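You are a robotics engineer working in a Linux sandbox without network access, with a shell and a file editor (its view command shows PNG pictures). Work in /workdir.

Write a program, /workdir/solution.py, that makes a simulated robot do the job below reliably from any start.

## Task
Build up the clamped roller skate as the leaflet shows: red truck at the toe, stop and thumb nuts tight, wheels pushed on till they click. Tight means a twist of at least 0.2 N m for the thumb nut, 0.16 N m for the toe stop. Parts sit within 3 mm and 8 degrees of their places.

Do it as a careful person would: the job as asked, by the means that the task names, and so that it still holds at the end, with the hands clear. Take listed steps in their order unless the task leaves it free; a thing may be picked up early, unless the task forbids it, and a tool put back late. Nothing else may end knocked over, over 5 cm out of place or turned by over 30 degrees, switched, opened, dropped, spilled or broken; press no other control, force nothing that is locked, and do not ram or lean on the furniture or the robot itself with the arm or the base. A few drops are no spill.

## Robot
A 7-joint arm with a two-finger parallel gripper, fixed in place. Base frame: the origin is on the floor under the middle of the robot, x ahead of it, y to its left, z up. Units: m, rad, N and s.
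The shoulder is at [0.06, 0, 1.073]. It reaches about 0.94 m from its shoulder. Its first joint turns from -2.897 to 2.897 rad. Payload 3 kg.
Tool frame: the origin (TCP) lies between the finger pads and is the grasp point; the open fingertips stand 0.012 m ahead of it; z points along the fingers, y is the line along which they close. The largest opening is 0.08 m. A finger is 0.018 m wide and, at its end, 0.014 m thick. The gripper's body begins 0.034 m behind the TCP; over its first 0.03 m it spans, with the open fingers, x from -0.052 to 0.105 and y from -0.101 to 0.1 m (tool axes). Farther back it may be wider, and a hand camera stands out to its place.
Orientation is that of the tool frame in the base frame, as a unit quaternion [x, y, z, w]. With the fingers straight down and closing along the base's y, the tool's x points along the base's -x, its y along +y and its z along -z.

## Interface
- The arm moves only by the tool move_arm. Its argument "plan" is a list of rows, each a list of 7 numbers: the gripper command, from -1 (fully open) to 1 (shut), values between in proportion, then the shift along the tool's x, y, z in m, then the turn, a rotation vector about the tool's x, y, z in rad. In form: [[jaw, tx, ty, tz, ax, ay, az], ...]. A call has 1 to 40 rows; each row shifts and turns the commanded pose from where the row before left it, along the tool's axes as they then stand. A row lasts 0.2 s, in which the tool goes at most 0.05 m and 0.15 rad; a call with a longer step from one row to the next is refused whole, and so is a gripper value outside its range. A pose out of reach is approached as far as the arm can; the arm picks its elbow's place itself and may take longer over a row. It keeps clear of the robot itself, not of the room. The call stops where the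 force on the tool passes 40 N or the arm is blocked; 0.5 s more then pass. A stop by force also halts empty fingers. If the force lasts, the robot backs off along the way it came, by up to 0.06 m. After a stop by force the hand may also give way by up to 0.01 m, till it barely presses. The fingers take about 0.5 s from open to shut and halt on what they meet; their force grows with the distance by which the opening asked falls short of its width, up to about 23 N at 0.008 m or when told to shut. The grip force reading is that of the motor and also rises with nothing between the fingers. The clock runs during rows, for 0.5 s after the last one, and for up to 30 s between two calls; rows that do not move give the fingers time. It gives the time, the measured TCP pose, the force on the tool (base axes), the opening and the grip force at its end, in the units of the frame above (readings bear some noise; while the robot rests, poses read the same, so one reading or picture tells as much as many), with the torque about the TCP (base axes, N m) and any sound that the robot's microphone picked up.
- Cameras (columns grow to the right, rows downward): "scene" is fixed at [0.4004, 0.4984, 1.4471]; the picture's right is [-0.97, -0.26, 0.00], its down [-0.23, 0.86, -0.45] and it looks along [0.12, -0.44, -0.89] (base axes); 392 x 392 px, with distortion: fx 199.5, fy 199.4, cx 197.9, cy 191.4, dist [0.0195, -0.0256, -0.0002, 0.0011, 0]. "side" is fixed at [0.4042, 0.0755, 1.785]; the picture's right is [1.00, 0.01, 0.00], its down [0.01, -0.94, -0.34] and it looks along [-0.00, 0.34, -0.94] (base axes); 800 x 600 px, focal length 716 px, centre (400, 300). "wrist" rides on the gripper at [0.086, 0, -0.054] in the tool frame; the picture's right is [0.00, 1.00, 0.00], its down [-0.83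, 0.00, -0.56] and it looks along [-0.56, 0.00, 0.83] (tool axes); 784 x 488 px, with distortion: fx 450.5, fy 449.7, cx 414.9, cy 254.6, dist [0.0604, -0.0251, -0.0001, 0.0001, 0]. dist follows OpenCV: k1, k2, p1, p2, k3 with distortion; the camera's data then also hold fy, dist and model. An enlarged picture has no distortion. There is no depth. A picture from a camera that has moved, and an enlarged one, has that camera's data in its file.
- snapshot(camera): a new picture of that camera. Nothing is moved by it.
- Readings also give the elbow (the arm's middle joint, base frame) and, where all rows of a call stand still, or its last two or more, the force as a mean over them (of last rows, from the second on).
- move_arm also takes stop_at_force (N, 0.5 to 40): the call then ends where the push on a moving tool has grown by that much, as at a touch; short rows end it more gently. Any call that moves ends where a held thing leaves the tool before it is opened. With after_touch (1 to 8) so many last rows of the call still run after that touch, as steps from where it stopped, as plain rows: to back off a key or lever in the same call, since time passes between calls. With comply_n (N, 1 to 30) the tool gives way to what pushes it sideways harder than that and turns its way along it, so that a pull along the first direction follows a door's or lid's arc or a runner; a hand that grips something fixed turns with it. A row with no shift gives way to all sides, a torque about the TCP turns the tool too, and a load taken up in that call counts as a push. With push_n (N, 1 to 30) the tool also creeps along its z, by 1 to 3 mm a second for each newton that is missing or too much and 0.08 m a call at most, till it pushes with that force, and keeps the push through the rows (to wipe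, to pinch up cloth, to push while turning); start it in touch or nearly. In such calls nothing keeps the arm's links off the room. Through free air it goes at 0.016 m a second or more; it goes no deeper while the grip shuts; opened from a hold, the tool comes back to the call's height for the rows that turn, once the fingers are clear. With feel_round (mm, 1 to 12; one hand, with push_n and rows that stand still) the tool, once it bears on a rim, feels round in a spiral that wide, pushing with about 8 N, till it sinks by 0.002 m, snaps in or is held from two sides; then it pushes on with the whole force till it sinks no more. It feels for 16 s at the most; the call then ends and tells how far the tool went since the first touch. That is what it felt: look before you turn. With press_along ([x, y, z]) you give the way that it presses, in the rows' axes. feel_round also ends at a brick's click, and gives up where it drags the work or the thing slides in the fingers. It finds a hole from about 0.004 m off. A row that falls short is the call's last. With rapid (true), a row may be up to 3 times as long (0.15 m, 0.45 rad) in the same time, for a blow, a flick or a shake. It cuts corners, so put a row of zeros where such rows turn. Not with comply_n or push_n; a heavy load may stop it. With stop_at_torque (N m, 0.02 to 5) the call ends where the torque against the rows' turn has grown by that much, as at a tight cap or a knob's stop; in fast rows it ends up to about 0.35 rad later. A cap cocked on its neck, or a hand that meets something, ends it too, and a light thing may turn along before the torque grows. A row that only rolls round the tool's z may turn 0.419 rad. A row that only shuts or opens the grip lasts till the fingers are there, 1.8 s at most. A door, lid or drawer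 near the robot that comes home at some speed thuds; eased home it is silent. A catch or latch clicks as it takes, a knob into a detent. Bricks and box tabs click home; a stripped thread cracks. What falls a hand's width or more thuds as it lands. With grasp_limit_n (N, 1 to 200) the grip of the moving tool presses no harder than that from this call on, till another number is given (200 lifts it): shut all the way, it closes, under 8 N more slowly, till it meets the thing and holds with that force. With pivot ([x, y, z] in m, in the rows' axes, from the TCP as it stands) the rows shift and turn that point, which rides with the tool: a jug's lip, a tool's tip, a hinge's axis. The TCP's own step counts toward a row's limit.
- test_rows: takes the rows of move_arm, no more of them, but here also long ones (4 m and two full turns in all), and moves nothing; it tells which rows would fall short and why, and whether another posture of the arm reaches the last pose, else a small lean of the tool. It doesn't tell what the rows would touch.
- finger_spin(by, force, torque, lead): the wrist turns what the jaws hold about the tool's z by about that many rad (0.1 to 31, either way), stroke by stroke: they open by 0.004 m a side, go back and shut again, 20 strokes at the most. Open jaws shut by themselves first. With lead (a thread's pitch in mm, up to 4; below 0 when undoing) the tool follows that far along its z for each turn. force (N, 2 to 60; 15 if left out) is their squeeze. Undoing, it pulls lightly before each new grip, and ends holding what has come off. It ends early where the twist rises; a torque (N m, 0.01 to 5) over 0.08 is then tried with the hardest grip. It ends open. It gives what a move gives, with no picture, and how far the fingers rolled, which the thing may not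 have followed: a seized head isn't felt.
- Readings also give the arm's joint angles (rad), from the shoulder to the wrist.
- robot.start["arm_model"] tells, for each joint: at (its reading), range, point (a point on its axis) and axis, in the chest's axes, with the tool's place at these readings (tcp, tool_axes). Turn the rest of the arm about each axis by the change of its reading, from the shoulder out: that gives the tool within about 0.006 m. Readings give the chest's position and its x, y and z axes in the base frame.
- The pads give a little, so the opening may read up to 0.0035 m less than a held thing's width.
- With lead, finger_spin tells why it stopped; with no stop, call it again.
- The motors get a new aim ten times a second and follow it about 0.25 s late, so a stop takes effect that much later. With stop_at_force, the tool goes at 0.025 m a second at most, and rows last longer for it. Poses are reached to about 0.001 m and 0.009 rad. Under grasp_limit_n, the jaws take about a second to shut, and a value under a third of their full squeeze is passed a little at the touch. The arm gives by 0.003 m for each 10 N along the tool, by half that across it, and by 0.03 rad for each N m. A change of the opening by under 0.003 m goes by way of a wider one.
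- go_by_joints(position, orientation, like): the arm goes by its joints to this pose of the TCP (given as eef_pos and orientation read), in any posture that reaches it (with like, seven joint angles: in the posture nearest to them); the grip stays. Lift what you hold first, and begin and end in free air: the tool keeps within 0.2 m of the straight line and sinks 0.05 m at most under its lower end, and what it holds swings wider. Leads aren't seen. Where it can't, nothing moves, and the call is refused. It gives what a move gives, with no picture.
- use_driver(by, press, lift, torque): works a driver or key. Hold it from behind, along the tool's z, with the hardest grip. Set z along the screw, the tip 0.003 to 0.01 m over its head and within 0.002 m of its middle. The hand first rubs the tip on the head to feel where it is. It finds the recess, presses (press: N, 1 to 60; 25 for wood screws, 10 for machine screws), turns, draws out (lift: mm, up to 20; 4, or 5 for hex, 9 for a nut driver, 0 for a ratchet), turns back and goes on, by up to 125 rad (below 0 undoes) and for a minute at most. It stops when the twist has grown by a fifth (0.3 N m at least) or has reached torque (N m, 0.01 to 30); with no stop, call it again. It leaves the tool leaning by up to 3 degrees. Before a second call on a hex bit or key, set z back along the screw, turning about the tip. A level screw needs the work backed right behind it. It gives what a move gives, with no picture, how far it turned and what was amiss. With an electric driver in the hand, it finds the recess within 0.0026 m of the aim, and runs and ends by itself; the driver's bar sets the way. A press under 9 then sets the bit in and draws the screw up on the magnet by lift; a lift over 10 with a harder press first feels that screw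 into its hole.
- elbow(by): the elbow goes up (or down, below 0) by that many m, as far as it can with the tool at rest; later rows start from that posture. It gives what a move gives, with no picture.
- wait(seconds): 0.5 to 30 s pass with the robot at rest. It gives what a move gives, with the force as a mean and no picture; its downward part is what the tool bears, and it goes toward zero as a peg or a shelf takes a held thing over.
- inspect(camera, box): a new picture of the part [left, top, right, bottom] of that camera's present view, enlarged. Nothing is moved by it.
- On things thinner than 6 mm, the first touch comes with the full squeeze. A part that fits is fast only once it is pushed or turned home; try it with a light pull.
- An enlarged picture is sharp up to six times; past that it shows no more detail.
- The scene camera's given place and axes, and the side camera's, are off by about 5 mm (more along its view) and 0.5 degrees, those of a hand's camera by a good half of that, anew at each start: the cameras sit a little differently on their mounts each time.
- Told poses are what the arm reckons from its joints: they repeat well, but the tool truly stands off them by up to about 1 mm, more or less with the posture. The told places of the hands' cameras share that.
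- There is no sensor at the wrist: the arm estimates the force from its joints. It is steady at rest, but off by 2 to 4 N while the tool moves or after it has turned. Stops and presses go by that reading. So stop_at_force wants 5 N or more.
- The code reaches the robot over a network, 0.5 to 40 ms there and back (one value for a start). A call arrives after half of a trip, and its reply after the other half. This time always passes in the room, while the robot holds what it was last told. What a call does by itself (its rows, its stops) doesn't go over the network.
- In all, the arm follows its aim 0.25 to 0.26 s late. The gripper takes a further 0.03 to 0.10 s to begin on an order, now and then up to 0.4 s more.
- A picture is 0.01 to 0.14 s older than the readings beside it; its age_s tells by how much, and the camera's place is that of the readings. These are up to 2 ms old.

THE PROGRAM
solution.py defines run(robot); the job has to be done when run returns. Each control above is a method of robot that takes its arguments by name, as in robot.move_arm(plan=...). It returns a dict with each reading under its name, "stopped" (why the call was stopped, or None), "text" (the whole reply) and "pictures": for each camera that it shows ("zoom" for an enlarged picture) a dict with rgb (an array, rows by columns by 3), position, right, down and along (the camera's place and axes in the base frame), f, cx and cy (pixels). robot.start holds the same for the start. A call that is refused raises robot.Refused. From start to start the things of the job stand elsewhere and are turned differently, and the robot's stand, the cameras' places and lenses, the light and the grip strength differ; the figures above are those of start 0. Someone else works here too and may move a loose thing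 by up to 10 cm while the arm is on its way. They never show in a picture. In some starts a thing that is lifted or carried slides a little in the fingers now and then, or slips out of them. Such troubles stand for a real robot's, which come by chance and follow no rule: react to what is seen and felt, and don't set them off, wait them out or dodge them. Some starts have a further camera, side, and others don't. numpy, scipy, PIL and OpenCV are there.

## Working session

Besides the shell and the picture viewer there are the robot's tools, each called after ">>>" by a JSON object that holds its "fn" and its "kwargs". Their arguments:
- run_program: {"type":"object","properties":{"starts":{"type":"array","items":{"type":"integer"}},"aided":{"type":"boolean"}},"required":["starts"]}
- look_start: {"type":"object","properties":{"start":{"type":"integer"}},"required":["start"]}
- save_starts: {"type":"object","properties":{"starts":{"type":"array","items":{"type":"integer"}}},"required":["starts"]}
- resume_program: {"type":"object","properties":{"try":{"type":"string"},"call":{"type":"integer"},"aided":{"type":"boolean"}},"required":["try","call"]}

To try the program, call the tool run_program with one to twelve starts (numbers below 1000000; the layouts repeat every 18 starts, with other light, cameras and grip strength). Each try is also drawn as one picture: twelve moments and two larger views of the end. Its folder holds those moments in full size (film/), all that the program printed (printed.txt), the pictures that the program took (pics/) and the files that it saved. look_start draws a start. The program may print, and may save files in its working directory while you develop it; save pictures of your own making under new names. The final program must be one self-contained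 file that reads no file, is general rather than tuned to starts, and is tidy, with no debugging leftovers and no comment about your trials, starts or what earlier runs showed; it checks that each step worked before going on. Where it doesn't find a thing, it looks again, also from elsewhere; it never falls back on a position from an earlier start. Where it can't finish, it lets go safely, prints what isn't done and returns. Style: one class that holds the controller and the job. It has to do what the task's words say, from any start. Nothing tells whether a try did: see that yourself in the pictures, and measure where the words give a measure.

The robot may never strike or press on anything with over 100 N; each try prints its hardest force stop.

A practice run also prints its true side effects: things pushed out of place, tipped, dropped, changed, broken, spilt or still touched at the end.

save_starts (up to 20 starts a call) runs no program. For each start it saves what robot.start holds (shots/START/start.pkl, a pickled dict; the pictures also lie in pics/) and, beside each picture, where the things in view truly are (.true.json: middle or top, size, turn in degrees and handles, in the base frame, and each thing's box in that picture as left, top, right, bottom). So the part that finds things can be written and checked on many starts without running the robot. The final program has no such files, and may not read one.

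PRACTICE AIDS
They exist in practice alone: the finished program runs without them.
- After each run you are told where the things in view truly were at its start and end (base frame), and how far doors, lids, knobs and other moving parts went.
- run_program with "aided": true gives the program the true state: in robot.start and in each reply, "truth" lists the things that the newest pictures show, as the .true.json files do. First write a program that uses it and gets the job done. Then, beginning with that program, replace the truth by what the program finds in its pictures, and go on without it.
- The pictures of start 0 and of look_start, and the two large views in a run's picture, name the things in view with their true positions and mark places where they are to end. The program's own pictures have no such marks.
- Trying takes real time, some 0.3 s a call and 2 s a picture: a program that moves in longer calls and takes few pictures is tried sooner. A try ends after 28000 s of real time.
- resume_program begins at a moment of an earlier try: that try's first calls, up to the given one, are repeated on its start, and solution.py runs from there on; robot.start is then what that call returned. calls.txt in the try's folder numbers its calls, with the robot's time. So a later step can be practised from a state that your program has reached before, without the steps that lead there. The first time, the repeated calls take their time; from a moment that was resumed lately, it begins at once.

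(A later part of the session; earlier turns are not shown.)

```bash
cd /workdir; cat src/4*.py src/5*.py
```

```text
# ---------------------------------------------------------------------------------------- the arm

def make_arm(start):
    """The arm's model, with the wrist's place in the tool's frame and its greatest distance from the shoulder."""
    model = start['arm_model']
    chest = frame(start['chest position'], start['chest axes'][2], start['chest axes'][0])
    tool, points = frame(model['tcp'], model['tool_axes'][2], model['tool_axes'][0]), np.array(model['point'])
    return Record(chest=chest, tool=tool, points=points, axes=np.array(model['axis']), at=np.array(model['at']),
                  limits=np.array(model['range']), shoulder=apply(chest, points[0]), wrist=apply(inv(tool), points[4]),
                  span=length(points[[0, 4]] - points[3]).sum())


def forward(arm, q):
    """The tool's pose, its Jacobian and the joints' places at the joint angles q."""
    T, axes, places = arm.chest, [], []
    for axis, point, change in zip(arm.axes, arm.points, q - arm.at):
        axes.append(T[:3, :3] @ axis)
        places.append(apply(T, point))
        link = turned(axis * change)
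        link[:3, 3] = point - link[:3, :3] @ point
        T = T @ link
    T, axes, places = T @ arm.tool, np.array(axes), np.array(places)
    return T, np.vstack([cross(axes, T[:3, 3] - places).T, axes.T]), places


def wrist_pose(arm, T):
    """About where the wrist is when the tool is at T and the elbow is high."""
    x, y, _ = (arm.shoulder + 0.3 * Z - T[:3, 3]) @ T[:3, :3]
    return T @ pose(Z * arm.wrist[2], Z * math.atan2(y, x)) @ pose(X * math.hypot(*arm.wrist[:2]))


def stretch_cost(arm, T):
    """What it costs to reach out as far as T."""
    return max(0, 1.25 - (arm.span - length(wrist_pose(arm, T)[:3, 3] - arm.shoulder)) / (16 * MM)) ** 6


def posture_for(arm, T, seed=None):
    """Joint angles with the elbow high and off the limits that put the tool at T, or None."""
    low, high = arm.limits.T + [[0.06], [-0.06]]
    high[1], low[3] = 1.45, 0.62
    q = seed
    if seed is None:
        toward = T[:3, 3] - 0.2 * T[:3, 2] - arm.shoulder
        swing, middle = np.arctan2(toward[1], toward[0]), arm.limits[6].mean()
        roll = swing - np.arctan2(T[0, 1] + T[1, 0], T[0, 0] - T[1, 1]) + np.pi
        q = np.array([swing, 0.3, 0, 1.9, 0, 1, (roll - middle + np.pi) % (2 * np.pi) - np.pi + middle])
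    q, free = np.clip(q, low, high), np.array([1, 1, 0.05, 1, 1, 1, 1])
    for _ in range(30):
        now, J, _ = forward(arm, q)
        miss = np.r_[T[:3, 3] - now[:3, 3], rotvec_of(T @ inv(now))]
        if abs(miss).max() < 1e-3:
            return q if abs(q[2]) < 1.1 else None
        weight = free
        for _ in range(2):
            step = weight * (J.T @ np.linalg.solve((J * weight) @ J.T + 1e-4 * np.eye(6), miss))
            weight = free * ~(((q <= low) & (step < 0)) | ((q >= high) & (step > 0)))
        q = np.clip(q + step / max(1, abs(step).max() / 0.4), low, high)
    return None



# -------------------------------------------------------------------------------- grips and routes

# How far the pieces of the wrist, the hand and its two fingers must keep from things, and had better keep.
NEEDED = np.array([1.5] * 9 + [0, 0.7] * 2) * MM
WANTED = np.array([10] * 9 + [4, 6] * 2) * MM
TRAVEL = 140 * MM
HOVER = 11 * MM * Z


def make_solid(corners):
    """Convex pieces, given by their corners, in the form that clearances takes."""
    planes = [np.unique(ConvexHull(points).equations.round(5), axis=0) for points in corners]
    return Record(planes=np.float32(np.vstack(planes)), faces=np.cumsum([0] + [len(p) for p in planes[:-1]]),
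                  corners=np.vstack(corners), pieces=np.cumsum([0] + [len(c) for c in corners[:-1]]))


def solid_of(shape):
    return make_solid([piece.corners for piece in shape.pieces])


@lru_cache(None)
def hand_solid(narrow, wide):
    """The room that the hand takes while its fingers go between two openings, in whole mm."""
    finger = [np.vstack([piece.corners + Y * gap / 2 * MM for gap in (narrow, wide)]) for piece in FINGER.pieces]
    return make_solid([piece.corners for piece in HAND.pieces] + finger + [corners * [1, -1, 1] for corners in finger])


def hand_between(narrow, wide):
    return hand_solid(round(narrow / MM), round(wide / MM))


def make_room(things, floor=-1.0, travel=0.0, places=()):
    """The skins of the things from the lowest point up, with the heights of the bench and of travel.
    Away from the places where the hand works, they are thinned out."""
    points = np.vstack([apply(T, shape.skin) for shape, T in things]).astype(np.float32)
    keep = np.random.default_rng(0).random(len(points)) < (0.2 if len(places) else 1)
    for place in places:
        keep |= length(points - np.float32(place)) < 0.14
    points = points[keep & (points[:, 2] > floor + MM)]
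    return Record(points=points[np.argsort(points[:, 2])].T.copy(), floor=floor, travel=travel)


def clearances(room, T, solid):
    """How far each piece of the solid, standing at T, is from the room's things, up to 10 mm."""
    low = np.minimum.reduceat(solid.corners @ T[2, :3] + T[2, 3], solid.pieces)
    points = room.points[:, np.searchsorted(room.points[2], np.float32(low.min() - 10 * MM)):]
    points = np.float32(T[:3, :3].T) @ (points - np.float32(T[:3, 3:]))
    near = (points > np.float32(solid.corners.min(0)[:, None] - 0.01)) & (points < np.float32(solid.corners.max(0)[:, None] + 0.01))
    outside = solid.planes[:, :3] @ points[:, near[0] & near[1] & near[2]] + solid.planes[:, 3:]
    gaps = [part.max(0).min(initial=10 * MM) for part in np.split(outside, solid.faces[1:])]
    return np.minimum(gaps, low - room.floor)


def arm_gaps(arm, room, T, hand, wrist=make_solid(WRIST)):
    """The clearances of the wrist and of the hand with the tool at T."""
    return np.r_[clearances(room, wrist_pose(arm, T), wrist), clearances(room, T, hand)]


def crowding(gaps):
    """What it costs to have the hand that near to things."""
    return (1 - gaps.clip(0) / WANTED).clip(0) ** 3 @ (WANTED / (4 * MM)) + ((NEEDED - gaps).clip(0) / MM).max()


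def between(A, B, step):
    n = int(length(B[:3, 3] - A[:3, 3]) / step) + 1
    return [pose((B[:3, 3] - A[:3, 3]) * k / n) @ A for k in range(1, n + 1)]


def raised(room, T, shape=None, held=None):
    """The pose T, lifted till the hand and the held shape are at the height of travel."""
    low = apply(T, hand_between(0, 0.08).corners)[:, 2].min()
    if shape is not None:
        low = min(low, apply(T @ held, shape.corners)[:, 2].min())
    return pose(Z * max(0, room.travel - low)) @ T


def reachable(arm, room, route):
    """Whether the arm reaches all poses of the route in one posture, with its forearm clear."""
    q = None
    for T in route[::-1]:
        q = posture_for(arm, T, q)
        if q is None:
            return False
        elbow, wrist = forward(arm, q)[2][3:5]
        centre = wrist + (elbow - wrist) / 4
        if (length(room.points[:, np.searchsorted(room.points[2], centre[2] - 0.07):].T - centre) < 0.07).any():
            return False
    return True


def cheapest(options, *stages, bound=np.inf):
    """About the cheapest of the options that passes all stages, or None. An option is a record with
    its least cost. A stage is a function that works out more of the option and gives its new cost,
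    paired with how many options it may be spent on."""
    heap = sorted((option.cost, k, 0, option) for k, option in enumerate(options) if option.cost < bound)
    left = [count for _, count in stages]
    while heap:
        _, k, stage, option = heapq.heappop(heap)
        if stage == len(stages):
            return option
        if all(left[stage:]):
            left[stage] -= 1
            option.cost = stages[stage][0](option)
            if option.cost < bound:
                heapq.heappush(heap, (0.8 * option.cost - 0.15 * (stage + 1), k, stage + 1, option))
    return None


def lean_cost(lean):
    return (lean / (45 * DEG)) ** 2


def awkwardness(arm, T, before):
    """What it costs to lean the hand as in T, to reach that far, and to turn there from the pose before."""
    return lean_cost(math.acos(min(1, max(-1, -T[2, 2])))) + 0.08 * (1 - T[:3, 0] @ before[:3, 0]) + stretch_cost(arm, T)


PAD = pose(Z * 3.25 * MM)
BESIDE_RING, BESIDE_HANGER = (make_room([(make_shape(pieces + PIVOT), np.eye(4))])
                              for pieces in (HANGER, RING + [lathe([(7, 0), (7, 35)], n=12), block((21.8, 32.2), (-15, 15), (0, 14))]))


def grip_across(kind, spin, pitch, lift, side):
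    """A grip across a part's axis (degrees and mm). held is the part's pose in the tool's frame."""
    held = PAD @ turned(Y * (pitch + 180) * DEG) @ pose([side * MM, 0, -kind.band.mean() - lift * MM], Z * spin * DEG)
    line = held[:3, 3] - PAD[:3, 3] + np.linspace(*kind.band, 49)[:, None] * held[:3, 2]
    size, margin = kind.band[1] - kind.band[0], 8.75 * MM - np.maximum(abs(line[:, 0]), abs(line[:, 2]))
    share = ramp(margin, 0, MM).mean() * size / min(size, 14 * MM)
    cost = 2 * max(0, 1 - share) ** 2 + 40 * max(0, 0.33 - share) + (abs(lift) + 5 * abs(side)) / 50
    return Record(held=held, width=kind.width, beside=BESIDE_RING if kind.shape is TRUCK else None,
                  cost=cost + min(abs(pitch), 30) / 100 + 2.5 * (kind.shape is TRUCK))


def grip_on_hanger(kind, end, pitch, depth, along, roll):
    """A grip on a truck's hanger (degrees and mm)."""
    held = (pose(Z * depth * MM, Y * pitch * DEG) @ turned(X * (roll + 180) * DEG) @ turned(Z * end * DEG)
            @ pose(np.array([-27, -along, -18]) * MM))
    width = np.interp(abs(along) - 8, (0, 20, 40, 40.1), (16.3, 15.6, 12.3, 8)) * MM
    cost = abs(along) / 15 - 1 + abs(pitch) / 40 + ((depth - 4) / 4) ** 4 + max(0, abs(pitch) - 25, abs(along) - 54)
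    return Record(held=held, width=width, beside=BESIDE_HANGER, cost=cost - 0.1 * np.sign(apply(held, kind.shape.centre)[0]))


def first_grips(kind):
    """Grips to start a search from: a function, its arguments, and the steps in which they may change."""
    truck = kind.shape is TRUCK
    grips = [(grip_across, values, (0 if truck else 8, 8, 2, 2))
             for values in product(range(0, 360, 180 if truck else 15), range(-180, 180, 15), (0, 6), [0])]
    if truck:
        grips += [(grip_on_hanger, values, (0, 8, 1, 4, 6))
                  for values in product((90, -90), (-20, 0, 20), [5], (-28, -18, 18, 28), range(-180, 180, 12))]
    return grips


def least_lean(shape, T, grip):
    """The least cost of the hand's lean when it has that grip on a part at T."""
    if shape is TRUCK:
        return lean_cost(angle(-T[2, :3], grip.held[2, :3]))
    return lean_cost(angle(T[:3, 2], Z) - angle(grip.held[:3, 2], -Z))


def way_up(gaps_at, T, top):
    """The corners of a roomy way from T up to the height top, or None. gaps_at gives a pose's clearances."""
    least, cell = np.minimum(gaps_at(T) - 0.5 * MM, 3 * MM), 4 * MM
    heap, seen = [(0, 0, [(0, 0, 0)])], set()
    while heap and len(seen) < 500:
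        _, spent, cells = heapq.heappop(heap)
        x, y, z = cells[-1]
        if (x, y, z) in seen:
            continue
        seen.add((x, y, z))
        gaps = gaps_at(pose((x * cell, y * cell, z * cell)) @ T)
        if (gaps < least).any():
            continue
        if T[2, 3] + z * cell > top:
            bends = np.r_[True, np.diff(cells, 2, axis=0).any(1), True]
            return [pose(corner * cell) @ T for corner in np.array(cells)[bends]]
        spent += (1 - gaps / (7 * MM)).clip(0).max() ** 2
        for i, j, k in [(0, 0, 2)] * int(gaps.min() > 6 * MM) + list(product((-1, 0, 1), repeat=3)):
            cost = spent + 0.1 * math.hypot(i, j, k) + 2 * (z < 2 and (i, j) != (0, 0))
            heapq.heappush(heap, (cost - 0.6 * (z + k), cost, cells + [(x + i, y + j, z + k)]))
    return None


def plan_move(arm, room, part, seat, before, shunned, bound, grips=None):
    """A grip on the part with the routes that pick it up and set it on the seat, or None. The fingers
    pass the part with some play, and in closing they may slide it along the bench to their middle."""
    shape = part.kind.shape
    load, itself = solid_of(shape), make_room([(shape, part.T)])

    def sketch(make, values, steps):
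        grip, (play, slide) = make(part.kind, *values[:-2]), values[-2:]
        T, lean = part.T @ inv(grip.held) @ pose(Y * slide * MM), least_lean(shape, seat.poses[0], grip)
        gap = grip.width + 2 * (play + abs(slide)) * MM
        cost = (grip.cost + awkwardness(arm, T, before) + lean + abs(slide) * (0.1 + abs(T[2, 1]))
                + 3 * (1 - min(play, 7) / 7) ** 2 + 9 * max(0, 2 - play, play - 8, gap / MM - 80)
                + sum(2 * max(0, 1 - np.linalg.norm((T - other) * [1, 1, 1, 30])) for other in shunned))
        return Record(make=make, values=values, steps=steps, grip=grip, T=T, lean=lean, cost=cost, gap=gap, part=part, seat=seat)

    def gauge(move):
        hand = hand_between(move.grip.width, move.gap)
        move.gaps, move.top = arm_gaps(arm, room, move.T, hand), raised(room, move.T, shape, move.grip.held)
        if move.grip.beside:
            move.gaps[2:] = np.minimum(move.gaps[2:], clearances(move.grip.beside, inv(move.grip.held), hand) + MM)
        move.cost += stretch_cost(arm, move.top)
        move.total = move.cost + crowding(move.gaps) + 2 * ((NEEDED - move.gaps).clip(0) / MM).max()
        return move.cost + 0.4 * crowding(move.gaps)

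    def in_reach(move):
        poses = [move.T, move.top] + [seat.poses[0] @ inv(move.grip.held)] * (len(seat.poses) == 1)
        return move.cost if all(posture_for(arm, T) is not None for T in poses) else np.inf

    def improve(move):
        best, dice = move, np.random.default_rng(0)
        for k in range(40 if move.total < 1.5 else 200):
            change = dice.normal(0, 1, len(move.steps)) * (dice.random(len(move.steps)) < 0.4) * 0.99 ** k
            other = sketch(move.make, best.values + change * move.steps, move.steps)
            if other.cost < best.total and change.any() and gauge(other) and other.total < best.total:
                best = other
        vars(move).update(vars(best))
        return best.total if (best.gaps > NEEDED - 0.2 * MM).all() else np.inf

    def find_put(move):
        move.put = plan_set(arm, room, shape, move.grip, seat, move.T, bound - move.cost + move.lean)
        return move.cost + move.put.cost - move.lean if move.put else np.inf

    def find_route(move):
        def gaps_at(T):
            return np.r_[arm_gaps(arm, room, T, hand_between(move.grip.width, move.gap)),
                         clearances(itself, T, hand_between(move.gap, move.gap)).min() + 3 * MM,
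                         clearances(room, T @ move.grip.held, load).min() + 2 * MM]
        way = way_up(gaps_at, pose(part.lead) @ move.T, move.top[2, 3])
        if not way or not reachable(arm, room, [way[-1], move.T]):
            return np.inf
        move.route = [move.T] * int(part.lead.any()) + way
        return move.cost

    options = [sketch(make, np.array([*values, 7.0, 0]), np.array([*steps, 2, 7 * (shape is not TRUCK)]))
               for make, values, steps in grips or first_grips(part.kind)]
    return cheapest([move for move in options if move.T[2, 2] < -0.45], (gauge, 800), (in_reach, 200), (improve, 30),
                    (find_put, 30), (find_route, 10), bound=bound)


def plan_set(arm, room, shape, grip, seat, before, bound=np.inf):
    """The route by which the hand brings the held part from the height of travel to the seat."""
    hand, load = hand_between(grip.width, grip.width + 9 * MM), solid_of(shape)

    def find_drop(put):
        if seat.host is None and clearances(room, pose(Z * 10 * MM) @ put.goal, load).min() < 9 * MM:
            return np.inf
        while put.drop <= seat.drop:
            gaps = arm_gaps(arm, room, pose(seat.off * put.drop) @ put.T, hand)
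            if (gaps > NEEDED + MM).all():
                return put.cost + crowding(gaps) / 5 + 30 * put.drop
            put.drop += (NEEDED + 2 * MM - gaps).max()
        return np.inf

    def find_route(put):
        start, end = (pose(seat.off * way) @ put.T for way in (seat.entry + 7 * MM, put.drop))
        put.route = [raised(room, start, shape, grip.held), start, end]
        way = between(end, start, 10 * MM) + between(start, put.route[0], 15 * MM)
        free = reachable(arm, room, put.route) and all((arm_gaps(arm, room, T, hand) > NEEDED + MM).all() for T in way)
        return put.cost if free else np.inf

    poses = [T for T in np.array(seat.poses) @ inv(grip.held) if T[2, 2] < 0.05]
    return cheapest([Record(cost=awkwardness(arm, T, before), T=T, goal=T @ grip.held, drop=0.0) for T in poses],
                    (find_drop, 200), (find_route, 24), bound=bound)


def plan_hook(arm, room, kind, end, side, hole, way):
    """A grip near one end of a truck's hanger, with the truck's pose in which its stem is in the hole.
    The stem can be brought there just above the way, and draw the hole along it."""
    load, hand, dice = solid_of(TRUCK), hand_between(13 * MM, 16 * MM), np.random.default_rng(0)

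    def judge(values, bound=np.inf):
        pitch, along, roll, spin, *tilt = values
        grip = end, pitch, 5, side * min(along, 37), roll
        goal = pose(hole, np.array([*tilt, 0]) * DEG) @ turned(Z * spin * DEG) @ pose(-STEM_TIP)
        back = inv(grip_on_hanger(kind, *grip).held)
        cost = abs(roll) / 100 + max(0, abs(pitch) - 25, 18 - along, along - 37, math.hypot(*tilt) - 13)
        cost += awkwardness(arm, goal @ back, goal @ back)
        for shift in (0 * way, HOVER, 0.25 * way + HOVER, 0.6 * way, way):
            if cost < bound:
                cost += crowding(arm_gaps(arm, room, pose(shift) @ goal @ back, hand))
                cost += max(0, 4 - clearances(room, pose(shift + Z * 3 * MM) @ goal, load).min() / MM)
        return Record(values=values, grips=[(grip_on_hanger, grip, [0] * 5)], goal=goal, cost=cost,
                      seat=Record(poses=[pose(way + HOVER) @ goal], off=Z, entry=0, drop=0, host=None))

    hooks = [judge(values, 60) for values in dice.uniform((-25, 33, -50, 0, -9, -9), (25, 37, 50, 360, 9, 9), (500, 6))]
    for keep, size in zip((24, 12, 6, 3, 2), np.geomspace(1, 0.15, 5)):
        hooks = sorted(hooks, key=lambda hook: hook.cost)[:keep]
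        for k in list(range(keep)) * 50:
            change = dice.normal(0, size, 6) * (dice.random(6) < 0.5) * (10, 3, 12, 12, 7, 7)
            hooks[k] = min(hooks[k], judge(hooks[k].values + change, hooks[k].cost), key=lambda hook: hook.cost)
    return min(hooks, key=lambda hook: hook.cost)


def spins(T, count=24):
    return [T @ turned(Z * 2 * np.pi * k / count) for k in range(count)]


def make_seat(T, entry, host, drop=0.0, free=True):
    """A place for a part at T on the host, which it enters along -z over the length entry. It may
    fall the last drop of that way, and is free to be turned round its axis."""
    return Record(poses=spins(T) if free else [T], off=T[:3, 2], entry=entry, drop=drop, host=host)


def resting_seats(part, places):
    """Seats on which a part can lie at one of the level places, those that leave it upright first."""
    shape, seats = part.kind.shape, []
    if shape is TRUCK:
        attitudes = [[turned(Y * roll * DEG)] for roll in (-25, 35, -90, 90)]
    else:
        attitudes = [[np.eye(4)]] * (shape is not STOP) + [spins(turned(Y * 90 * DEG), 8)]
    for alike in attitudes:
        lying = [pose(-apply(A, shape.centre) * [1, 1, 0] - Z * apply(A, shape.corners)[:, 2].min()) @ A for A in alike]
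        poses = [T @ A for place in places for T in spins(pose(place + Z * MM), 12) for A in lying]
        seats.append(Record(poses=poses, off=Z, entry=10 * MM, drop=6 * MM, host=None))
    return seats


def aimed(mount, point, yaw, slant, far):
    """The tool pose in which the camera sees the point from that far, with the hand slanted."""
    T = hand_down((0, 0, 0), yaw) @ turned(-Y * slant)
    return pose(point - apply(T @ mount, unit([0, -0.12, 1]) * far)) @ T


def plan_view(arm, room, mount, screens, points, before, earlier):
    """A tool pose at the height of travel that shows the points from another side than the earlier eyes."""
    centre, options = points.mean(0), []
    for yaw, slant in product(np.arange(0, 360, 20) * DEG, np.array([-20, 0, 12, 24]) * DEG):
        T = aimed(mount, centre, yaw, slant, 0.17)
        ray = (T @ mount)[:3, 3] - centre
        T = pose(ray / ray[2] * (raised(room, T) - T)[2, 3]) @ T
        alike = sum(max(0, 1 - angle(ray, eye - centre) / (55 * DEG)) ** 2 for eye in earlier)
        options.append(Record(cost=2 * awkwardness(arm, T, before) + 10 * alike + 0.5 * (slant < 0), T=T, eye=(T @ mount)[:3, 3]))
    return cheapest(
        options, (lambda view: view.cost + 12 * np.any([hides(*s, points, view.eye) for s in screens], 0).mean(), 100),
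        (lambda view: np.inf if posture_for(arm, view.T) is None else view.cost, 100))
```

```bash
cd /workdir; sed -n 1,330p src/6*.py
```

```text
# ---------------------------------------------------------------------------------------- the job

# Where the hand stands over the skate to look the bench over (m, and its yaw in degrees).
OUTLOOKS = [(-0.15, 0, 0.2, 0), (-0.16, -0.15, 0.18, 0), (-0.16, 0.15, 0.18, 0), (0, -0.13, 0.15, 90),
            (0.04, 0.09, 0.2, 90), (0, 0.13, 0.15, -90), (0.04, -0.09, 0.2, -90)]
TRIES = 8
CUBE = np.array(list(product((-1, 1), repeat=3)))


def leaflet_steps():
    """The steps in their order. A part ends at T on its host, the skate or an earlier step's part. It goes
    on over the length entry, of which the last drop may be a fall and the last thread is screwed."""
    def step(name, kind, T, entry, host=None, drop=0, thread=0, torque=0):
        return Record(name=name, kind=KINDS[kind], T=T, entry=entry * MM, host=host, drop=drop * MM,
                      thread=thread * MM, torque=torque, part=None)

    steps = [step('toe stop', 'toe stop', pose(np.array([BOSS, 0, BOSS_TOP - 12]) * MM), 12, thread=9, torque=0.25)]
    for kinds, height, how in ((['washer'] * 2, 10.3, dict(drop=35)), (['blue cushion'] * 2, 14.3, dict(drop=30)),
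                               (['red truck', 'silver truck'], 26.3, {}), (['yellow cushion'] * 2, 33.3, dict(drop=12)),
                               (['washer'] * 2, 45.3, dict(drop=5)), (['thumb nut'] * 2, 49.3, dict(thread=8.5, torque=0.3))):
        for kind, end, turn in zip(kinds, ('toe', 'heel'), (0, np.pi)):
            T = turned(Z * turn) @ pose(np.array([KINGPIN, 0, height]) * MM)
            steps.append(step(f'{kind} at the {end}', kind, T, PIN_TOP - height, **how))
    for truck, side in product([truck for truck in steps if truck.kind.shape is TRUCK], (1, -1)):
        T = frame(np.array([27, 40 * side, 18]) * MM, Y * side)
        steps.append(step(f'wheel on the {truck.kind.name}', 'wheel', T, 21, truck))
    return steps


def of_kind(parts, kind):
    return [part for part in parts if part.kind is kind]


class SkateBuilder:
    """The controller and the job. Whatever goes wrong raises RuntimeError, and the step is tried again."""

    def __init__(self, robot):
        start = robot.start
        self.robot, self.arm, self.jaw, self.correction, self.clicked = robot, make_arm(start), -1.0, np.eye(4), False
        self.note(start)
        self.lens = make_view(start['pictures']['wrist'], self.correction, self.tool, self.gap)
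        self.mount = inv(self.tool) @ self.lens.told
        self.steps, self.dice = leaflet_steps(), np.random.default_rng(0)
        self.skate = self.floor = self.boards = self.gains = self.held = None
        self.tall, self.flat, self.loose, self.first_views, self.failed_grips, self.way_back = [], [], [], [], [], []

    # ------------------------------------------------------------------------------ the controller

    def note(self, reply):
        """Keeps the readings of a reply, and tells whether its call ran to the end."""
        self.reply, self.gap, heard = reply, reply['finger_gap'], reply.get('heard') or ''
        self.clicked = 'snap' in heard or self.clicked and 'pop' not in heard
        self.tool = self.aim = pose(reply['eef_pos'], Rotation.from_quat(reply['orientation']).as_rotvec())
        return not reply['stopped']

    def move(self, *route, step=20 * MM, **options):
        """Moves the tool in straight legs through the poses, and tells whether nothing stopped it.
        Where the last move left the arm pressing on something, the legs begin at that move's aim."""
        rows, pressing = [], length(self.aim[:3, 3] - self.tool[:3, 3]) > 2 * MM
        for A, B in zip([self.aim if pressing else self.tool, *route], route):
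            shift, turn = B[:3, 3] - A[:3, 3], rotvec_of(inv(A) @ B)
            n = int(max(length(shift) / step, length(turn) / 0.08)) + 1
            rows += [np.r_[self.jaw, shift / n @ (A @ turned(turn * k / n))[:3, :3], turn / n].tolist() for k in range(n)]
        if not all(self.note(self.robot.move_arm(plan=rows[k:k + 40], **options)) for k in range(0, len(rows), 40)):
            return False
        self.aim = route[-1]
        return True

    def follow(self, *route, **options):
        if not self.move(*route, **options):
            raise RuntimeError(self.reply['stopped'])

    def settle(self, T):
        """Works the tool to T as exactly as the arm allows."""
        for _ in range(3):
            if length(T[:3, 3] - self.tool[:3, 3]) > 0.4 * MM or length(rotvec_of(inv(self.tool) @ T)) > 0.012:
                self.follow(T)

    def hop(self, T, then=None):
        """Goes by the joints to T, in a posture that also suits the pose then."""
        q = posture_for(self.arm, T, None if then is None else posture_for(self.arm, then))
        if q is None:
            return False
        try:
            done = self.note(self.robot.go_by_joints(
                position=T[:3, 3].tolist(), orientation=Rotation.from_matrix(T[:3, :3]).as_quat().tolist(), like=q.tolist()))
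        except self.robot.Refused:
            return False
        if not done:
            raise RuntimeError(self.reply['stopped'])
        return True

    def travel(self, T, then=None):
        """Goes to T, if need be by way of an upright pose higher up."""
        if self.hop(T, then):
            return
        for share in (0.5, 0.9, 0.1):
            place = T[:3, 3] * share + self.tool[:3, 3] * (1 - share)
            x, y, _ = place - self.arm.shoulder
            if self.hop(hand_down(place - 0.15 * np.array([x, y, -0.5]), math.atan2(y, x))) and self.hop(T, then):
                return
        raise RuntimeError('the arm cannot get there')

    def open_to(self, gap):
        self.jaw = float(np.clip(1 - gap / 0.04, -1, 1))
        self.note(self.robot.move_arm(plan=[[self.jaw, 0, 0, 0, 0, 0, 0]], grasp_limit_n=200))

    def look(self, points=None):
        """A view of the wrist camera, enlarged round the points if there are any."""
        if points is None:
            picture = self.robot.snapshot(camera='wrist')['pictures']['wrist']
        else:
            self.lens.T = self.tool @ self.mount @ self.correction
            uv = project(self.lens, points)
            low = (uv.min(0) - 8).clip(0, self.lens.size - 40)
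            high = np.clip(uv.max(0) + 8, low + 40, self.lens.size)
            picture = self.robot.inspect(camera='wrist', box=[int(v) for v in (*low, *high)])['pictures']['zoom']
        return make_view(picture, self.correction, self.tool, self.gap)

    # --------------------------------------------------------------------------------- looking round

    def find_skate(self):
        """Finds the skate, and calibrates the camera on it and on the pads."""
        for reach, yaw in product((0.42, 0.55, 0.3), (0.45, -0.4, 1.3, -1.2)):
            if not self.hop(hand_down(heading(yaw) * reach + Z * 1.15, yaw)):
                continue
            view = self.look()
            self.correction = pose(shift_by_pads(view))
            view.T = view.told @ self.correction
            where = pose(heading(yaw) * (reach + 0.2) + Z * PLATE_HEIGHT)
            poses = search_flat([view], OUTLINE, where, 0.33, np.arange(0, 360, 3) * DEG, 3 * MM)
            fits = [guess(T @ pose(Z * z * MM), 5, (0, 0, 3)) for T in poses[:2] for z in (-4, 1, 6)]
            fit = best_fit(SKATE, fits, [view], [6, 4, 3, 2])
            if fit.score > 0.36 and self.measure_skate(fit.T):
                return
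        raise RuntimeError('the skate was not found')

    def measure_skate(self, rough):
        views, pads, yaw = [], [], np.arctan2(rough[1, 0], rough[0, 0])
        for turn, slant, far in ((0, 0, 0.3), (90, 0, 0.22), (90, 21, 0.28), (-90, -34, 0.22), (-90, 6, 0.22)):
            if self.hop(aimed(self.mount, apply(rough, Z * 20 * MM), yaw + turn * DEG, slant * DEG, far)):
                views.append(self.look(apply(rough, SKATE.corners)))
                pads = pads or [self.look(apply(self.tool, lines.reshape(-1, 3))) for lines in np.split(PAD_LINES, 2)]
        if len(views) < 3:
            return False
        T = search_flat(views, OUTLINE, rough, 0.03, np.arange(-8, 9) * DEG, 1.5 * MM)[0]
        T = best_fit(SKATE, [guess(T @ pose(Z * z * MM), 5, (0, 0, 3)) for z in (-6, -2, 2)], views, [4, 3, 2]).T
        self.skate, self.correction = calibrate(views + pads, T, self.correction)
        self.floor = self.skate[2, 3] + TABLE * MM
        return best_fit(SKATE, [guess(self.skate, 0, 0)], views, [1.5]).score > 0.3

    def fitted(self):
        return [step.part for step in self.steps if step.part]

    def screens(self, but=None):
        """What may hide a part from the camera."""
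        return self.tall + [(part.kind.shape, part.T) for part in self.fitted() + self.loose if part is not but]

    def room(self, but=None, places=(), later=()):
        return make_room([*self.flat, *self.screens(but), *later], self.floor, self.skate[2, 3] + TRAVEL, places)

    def look_round(self, outlooks):
        return [self.look() for x, y, z, yaw in outlooks if self.hop(self.skate @ hand_down((x, y, z), yaw * DEG))]

    def survey(self):
        """Looks over the whole bench and finds the parts that are not fitted yet. If some are missing, it
        looks again from elsewhere, and also seeks them on the skate and its base, where the view has changed."""
        self.open_to(0.08)
        views = self.look_round(OUTLOOKS)
        if len(views) < 3:
            raise RuntimeError('the bench cannot be looked over')
        if not self.boards:
            self.first_views, self.gains = views, white_balance(views)
            *self.boards, leaflet = (fit.T for fit in find_furniture(views, self.skate))
            self.tall = [(BOOT, self.skate), (SKATE, self.skate), (LEAFLET, leaflet)]
            self.flat = [(BASE, self.skate), (STOP_HOLDER, self.boards[1]), *product((BOARD, TRUCK_STAND), self.boards),
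                         *product([WASHER_STAND], homes_of(WASHER, self.boards))]
        before, self.loose = self.loose, []
        off_base = [1 - silhouette(view, [(BASE, self.skate)]) for view in views]
        for kind in KINDS.values():
            known = [part.T for part in of_kind(before, kind)] or homes_of(kind.shape, self.boards)
            self.seek(kind, views, self.floor, off_base if kind.colour in ('black', 'metal') else [1] * len(views), known)
        if any(map(self.lacks, KINDS.values())):
            changes = list(map(change_of, views, self.first_views))
            views = views + self.look_round(OUTLOOKS + self.dice.uniform(-1, 1, (len(OUTLOOKS), 4)) * (0.08, 0.15, 0, 50))
            for kind in KINDS.values():
                self.seek(kind, views, self.floor, changes)
                self.seek(kind, views, self.skate[2, 3] - 2 * MM, changes)
                self.seek(kind, views, self.floor, [1] * len(views))

    def lacks(self, kind):
        return sum(part.score > kind.sure for part in of_kind(self.fitted() + self.loose, kind)) < kind.count

    def seek(self, kind, views, level, hints, known=()):
        """Seeks the missing parts of a kind at that level, where the views' hints allow."""
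        if self.lacks(kind):
            found, count = of_kind(self.loose, kind), kind.count - len(of_kind(self.fitted(), kind))
            self.loose = [part for part in self.loose if part.kind is not kind]
            screens, size = self.screens(), min(kind.shape.radius, 32 * MM)
            masks = [mask_of(kind, view, self.gains, screens, level + 5 * MM) for view in views]
            plane = pose(Z * (level + 0.8 * size - self.skate[2, 3])) @ self.skate
            spots = spots_of(views, [mask * hint for mask, hint in zip(masks, hints)], plane, size)
            self.loose += find_parts(kind, count, views, masks, screens, level, found, known, spots[:count + 4])

    def study(self, part, screens, reach=np.zeros(3)):
        """Two enlarged views, from different sides, of a part and of where it would be if shifted by reach."""
        shape, views = part.kind.shape, []
        points, box = apply(part.T, shape.skin[::len(shape.skin) // 20]), middle_of(part) + CUBE * (shape.radius + 4 * MM)
        room = Record(travel=self.skate[2, 3] + TRAVEL)
        for _ in range(2):
            plan = plan_view(self.arm, room, self.mount, screens, points, self.tool, [view.T[:3, 3] for view in views])
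            if plan is None:
                raise RuntimeError(f'no view of the {part.kind.name} was found')
            self.travel(plan.T)
            views.append(self.look(np.vstack([box, middle_of(part) + reach])))
        return views

    def locate(self, part):
        """Measures a loose part closely."""
        screens = self.screens(part)
        views = self.study(part, screens)
        masks = [mask_of(part.kind, view, self.gains, screens, middle_of(part)[2]) for view in views]
        fit = fit_part(part.kind, middle_of(part), views, masks, screens, self.floor, [part.T])
        self.log('locate', views, part.kind.shape, fit, inv(part.T) @ fit.T)
        if fit.score < 0.28 or fit.colour < 0.4:
            raise RuntimeError(f'the {part.kind.name} is no longer where it was')
        part.T = right_way_round(part.kind, fit.T, views, part.T)

    def examine(self, step):
        """Looks for the step's part on its seat, and tells whether it is in its place."""
        goal, screens = self.goal_of(step), self.screens(step.part)
        views = self.study(make_part(step.kind, goal), screens, goal[:3, 2] * step.entry)
        masks = [mask_of(step.kind, view, self.gains, [], 0) for view in views]
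        fit = fit_on_seat(step.kind, goal, step.entry, views, masks, screens)
        off = inv(goal) @ fit.T
        self.log('check', views, step.kind.shape, fit, off)
        step.part = make_part(step.kind, fit.T) if fit.score > 0.27 and fit.colour > 0.35 else None
        turn = length(rotvec_of(off)) if step.kind.shape is TRUCK else angle(off[:3, 2], Z)
        rise = 0 if step.host else 1.5 * MM
        return bool(step.part) and abs(off[2, 3] - rise) < 3 * MM and length(off[:2, 3]) < 4 * MM and turn < 7 * DEG

    # ------------------------------------------------------------------------------- moving a part

    def plan(self, part, seats, bound=14, later=(), grips=None):
        """The first move that takes the part to one of the seats at less than that cost, or None."""
        room = self.room(part, [middle_of(part), seats[0].poses[0][:3, 3], seats[0].poses[-1][:3, 3]], later)
        moves = (plan_move(self.arm, room, part, seat, self.tool, self.failed_grips, bound, grips) for seat in seats)
        return next(filter(None, moves), None)

    def free_seats(self, part):
        """Seats on the boards on which the part can be laid down."""
        places = [apply(board, place) for board in self.boards for place in block([-42], (-40, 0, 40), [0])]
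        return resting_seats(part, [place for place in places if length(place - middle_of(part)) > 0.03])

    def best_move(self, part, seat, later=()):
        """The move to the seat, as it will be once the later parts are fitted, or a much easier one to a free place."""
        move = self.plan(part, [seat], later=later)
        if move and move.cost < 3.5:
            return move
        return self.plan(part, self.free_seats(part), move.cost - 1.5 if move else 14) or move

    def pick(self, move):
        """Grips the part and lifts it to the height of travel."""
        part, route = move.part, move.route
        shape = part.kind.shape
        way = [T for A, B in zip(route, route[1:]) for T in between(A, B, 4 * MM)]
        near = next(T for T in way if T[2, 3] > move.T[2, 3] + shape.radius + 25 * MM)
        low, high = [T for T in route if T[2, 3] < near[2, 3]], [T for T in route if T[2, 3] > near[2, 3]]
        self.travel(route[-1], move.T)
        self.open_to(move.gap)
        self.way_back = high
        self.follow(*high[::-1], near, step=15 * MM)
        view, screens = self.look(middle_of(part) + CUBE * (shape.radius + 4 * MM)), self.screens(part)
        fit = best_fit(shape, [guess(part.T, (2, 2, 0.7), 2, about=shape.centre)], [view], [3, 2, 1.5, 1, 1], screens)
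        shift = pose((apply(fit.T, shape.centre) - middle_of(part)) * (fit.seen > 25))
        self.log('pregrasp', view, shape, fit, shift)
        if fit.seen > 25 and fit.score < 0.25 or length(shift[:3, 3]) > 5 * MM:
            raise RuntimeError(f'the {part.kind.name} is no longer where it was')
        low = [shift @ T for T in low]
        self.way_back = [*low[1:], near, *high]
        self.failed_grips.append(move.T)
        if self.move(*low[::-1], step=4 * MM, stop_at_force=12):
            self.settle(low[0])
        elif length((self.tool - low[0])[:3, 3]) > 4 * MM:
            self.log('short', length((self.tool - low[0])[:3, 3]))
            raise RuntimeError(f'the way to the {part.kind.name} is blocked')
        self.open_to(0)
        if not -5 * MM < self.gap - move.grip.width < 2 * MM:
            self.log('missed', self.gap)
            self.open_to(move.gap)
            raise RuntimeError(f'the grip missed the {part.kind.name}')
        self.held, part.lead = move, np.zeros(3)
        self.loose = [other for other in self.loose if other is not part]
        self.follow(*low[1:], near, step=6 * MM, stop_at_force=20)
        self.follow(*high)
        self.failed_grips.pop()
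        self.way_back = []

    def measure_grip(self, move):
        """Measures the part in the fingers and the thing that it goes on. Gives how far that thing is off."""
        kind, host, T = move.part.kind, move.seat.host, self.tool @ move.grip.held
        view = self.look(np.vstack([apply(T, kind.shape.corners), apply(self.tool @ PAD, CUBE * 12 * MM),
                                    move.seat.poses[0][:3, 3] + CUBE * 22 * MM * bool(host)]))
        fit = fit_held(kind, move.grip.held, view)
        self.log('inhand', view, kind.shape, fit, inv(T) @ fit.T)
        if fit.score > (0.33 if kind.shape is TRUCK else 0.25):
            move.grip.held = inv(self.tool) @ (right_way_round(kind, fit.T, [view], T) if kind.shape is WHEEL else fit.T)
        elif host and kind.shape is TRUCK:
            raise RuntimeError(f'the {kind.name} cannot be made out in the fingers')
        if not host:
            return np.eye(4)
        screens, loose = [(kind.shape, fit.T)] + self.screens(host)[2:], host.kind.shape is TRUCK
        fit = best_fit(host.kind.shape, [guess(host.T, (1, 1, 0.4), 1 if loose else 0.2)], [view], [2, 1.5, 1, 0.7], screens)
        self.log('host', view, host.kind.shape, fit, inv(host.T) @ fit.T)
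        return fit.T @ inv(host.T) if fit.score > 0.25 else np.eye(4)

    def put(self, move):
        """Brings the held part to its seat, without letting go."""
        part, put = move.part, move.put
        for _ in range(6):
            if not self.way_back:
                self.travel(put.route[0], put.T)
            self.way_back = put.route[:1]
            self.follow(pose(Z * 8 * MM) @ put.route[1], step=15 * MM)
            error = self.measure_grip(move)
            T = put.goal @ inv(move.grip.held)
            if length(T[:3, 3] - put.T[:3, 3]) > 2.5 * MM or length(rotvec_of(inv(T) @ put.T)) > 7 * DEG:
                self.retreat()
                put = plan_set(self.arm, self.room(), part.kind.shape, move.grip, move.seat, self.tool)
```

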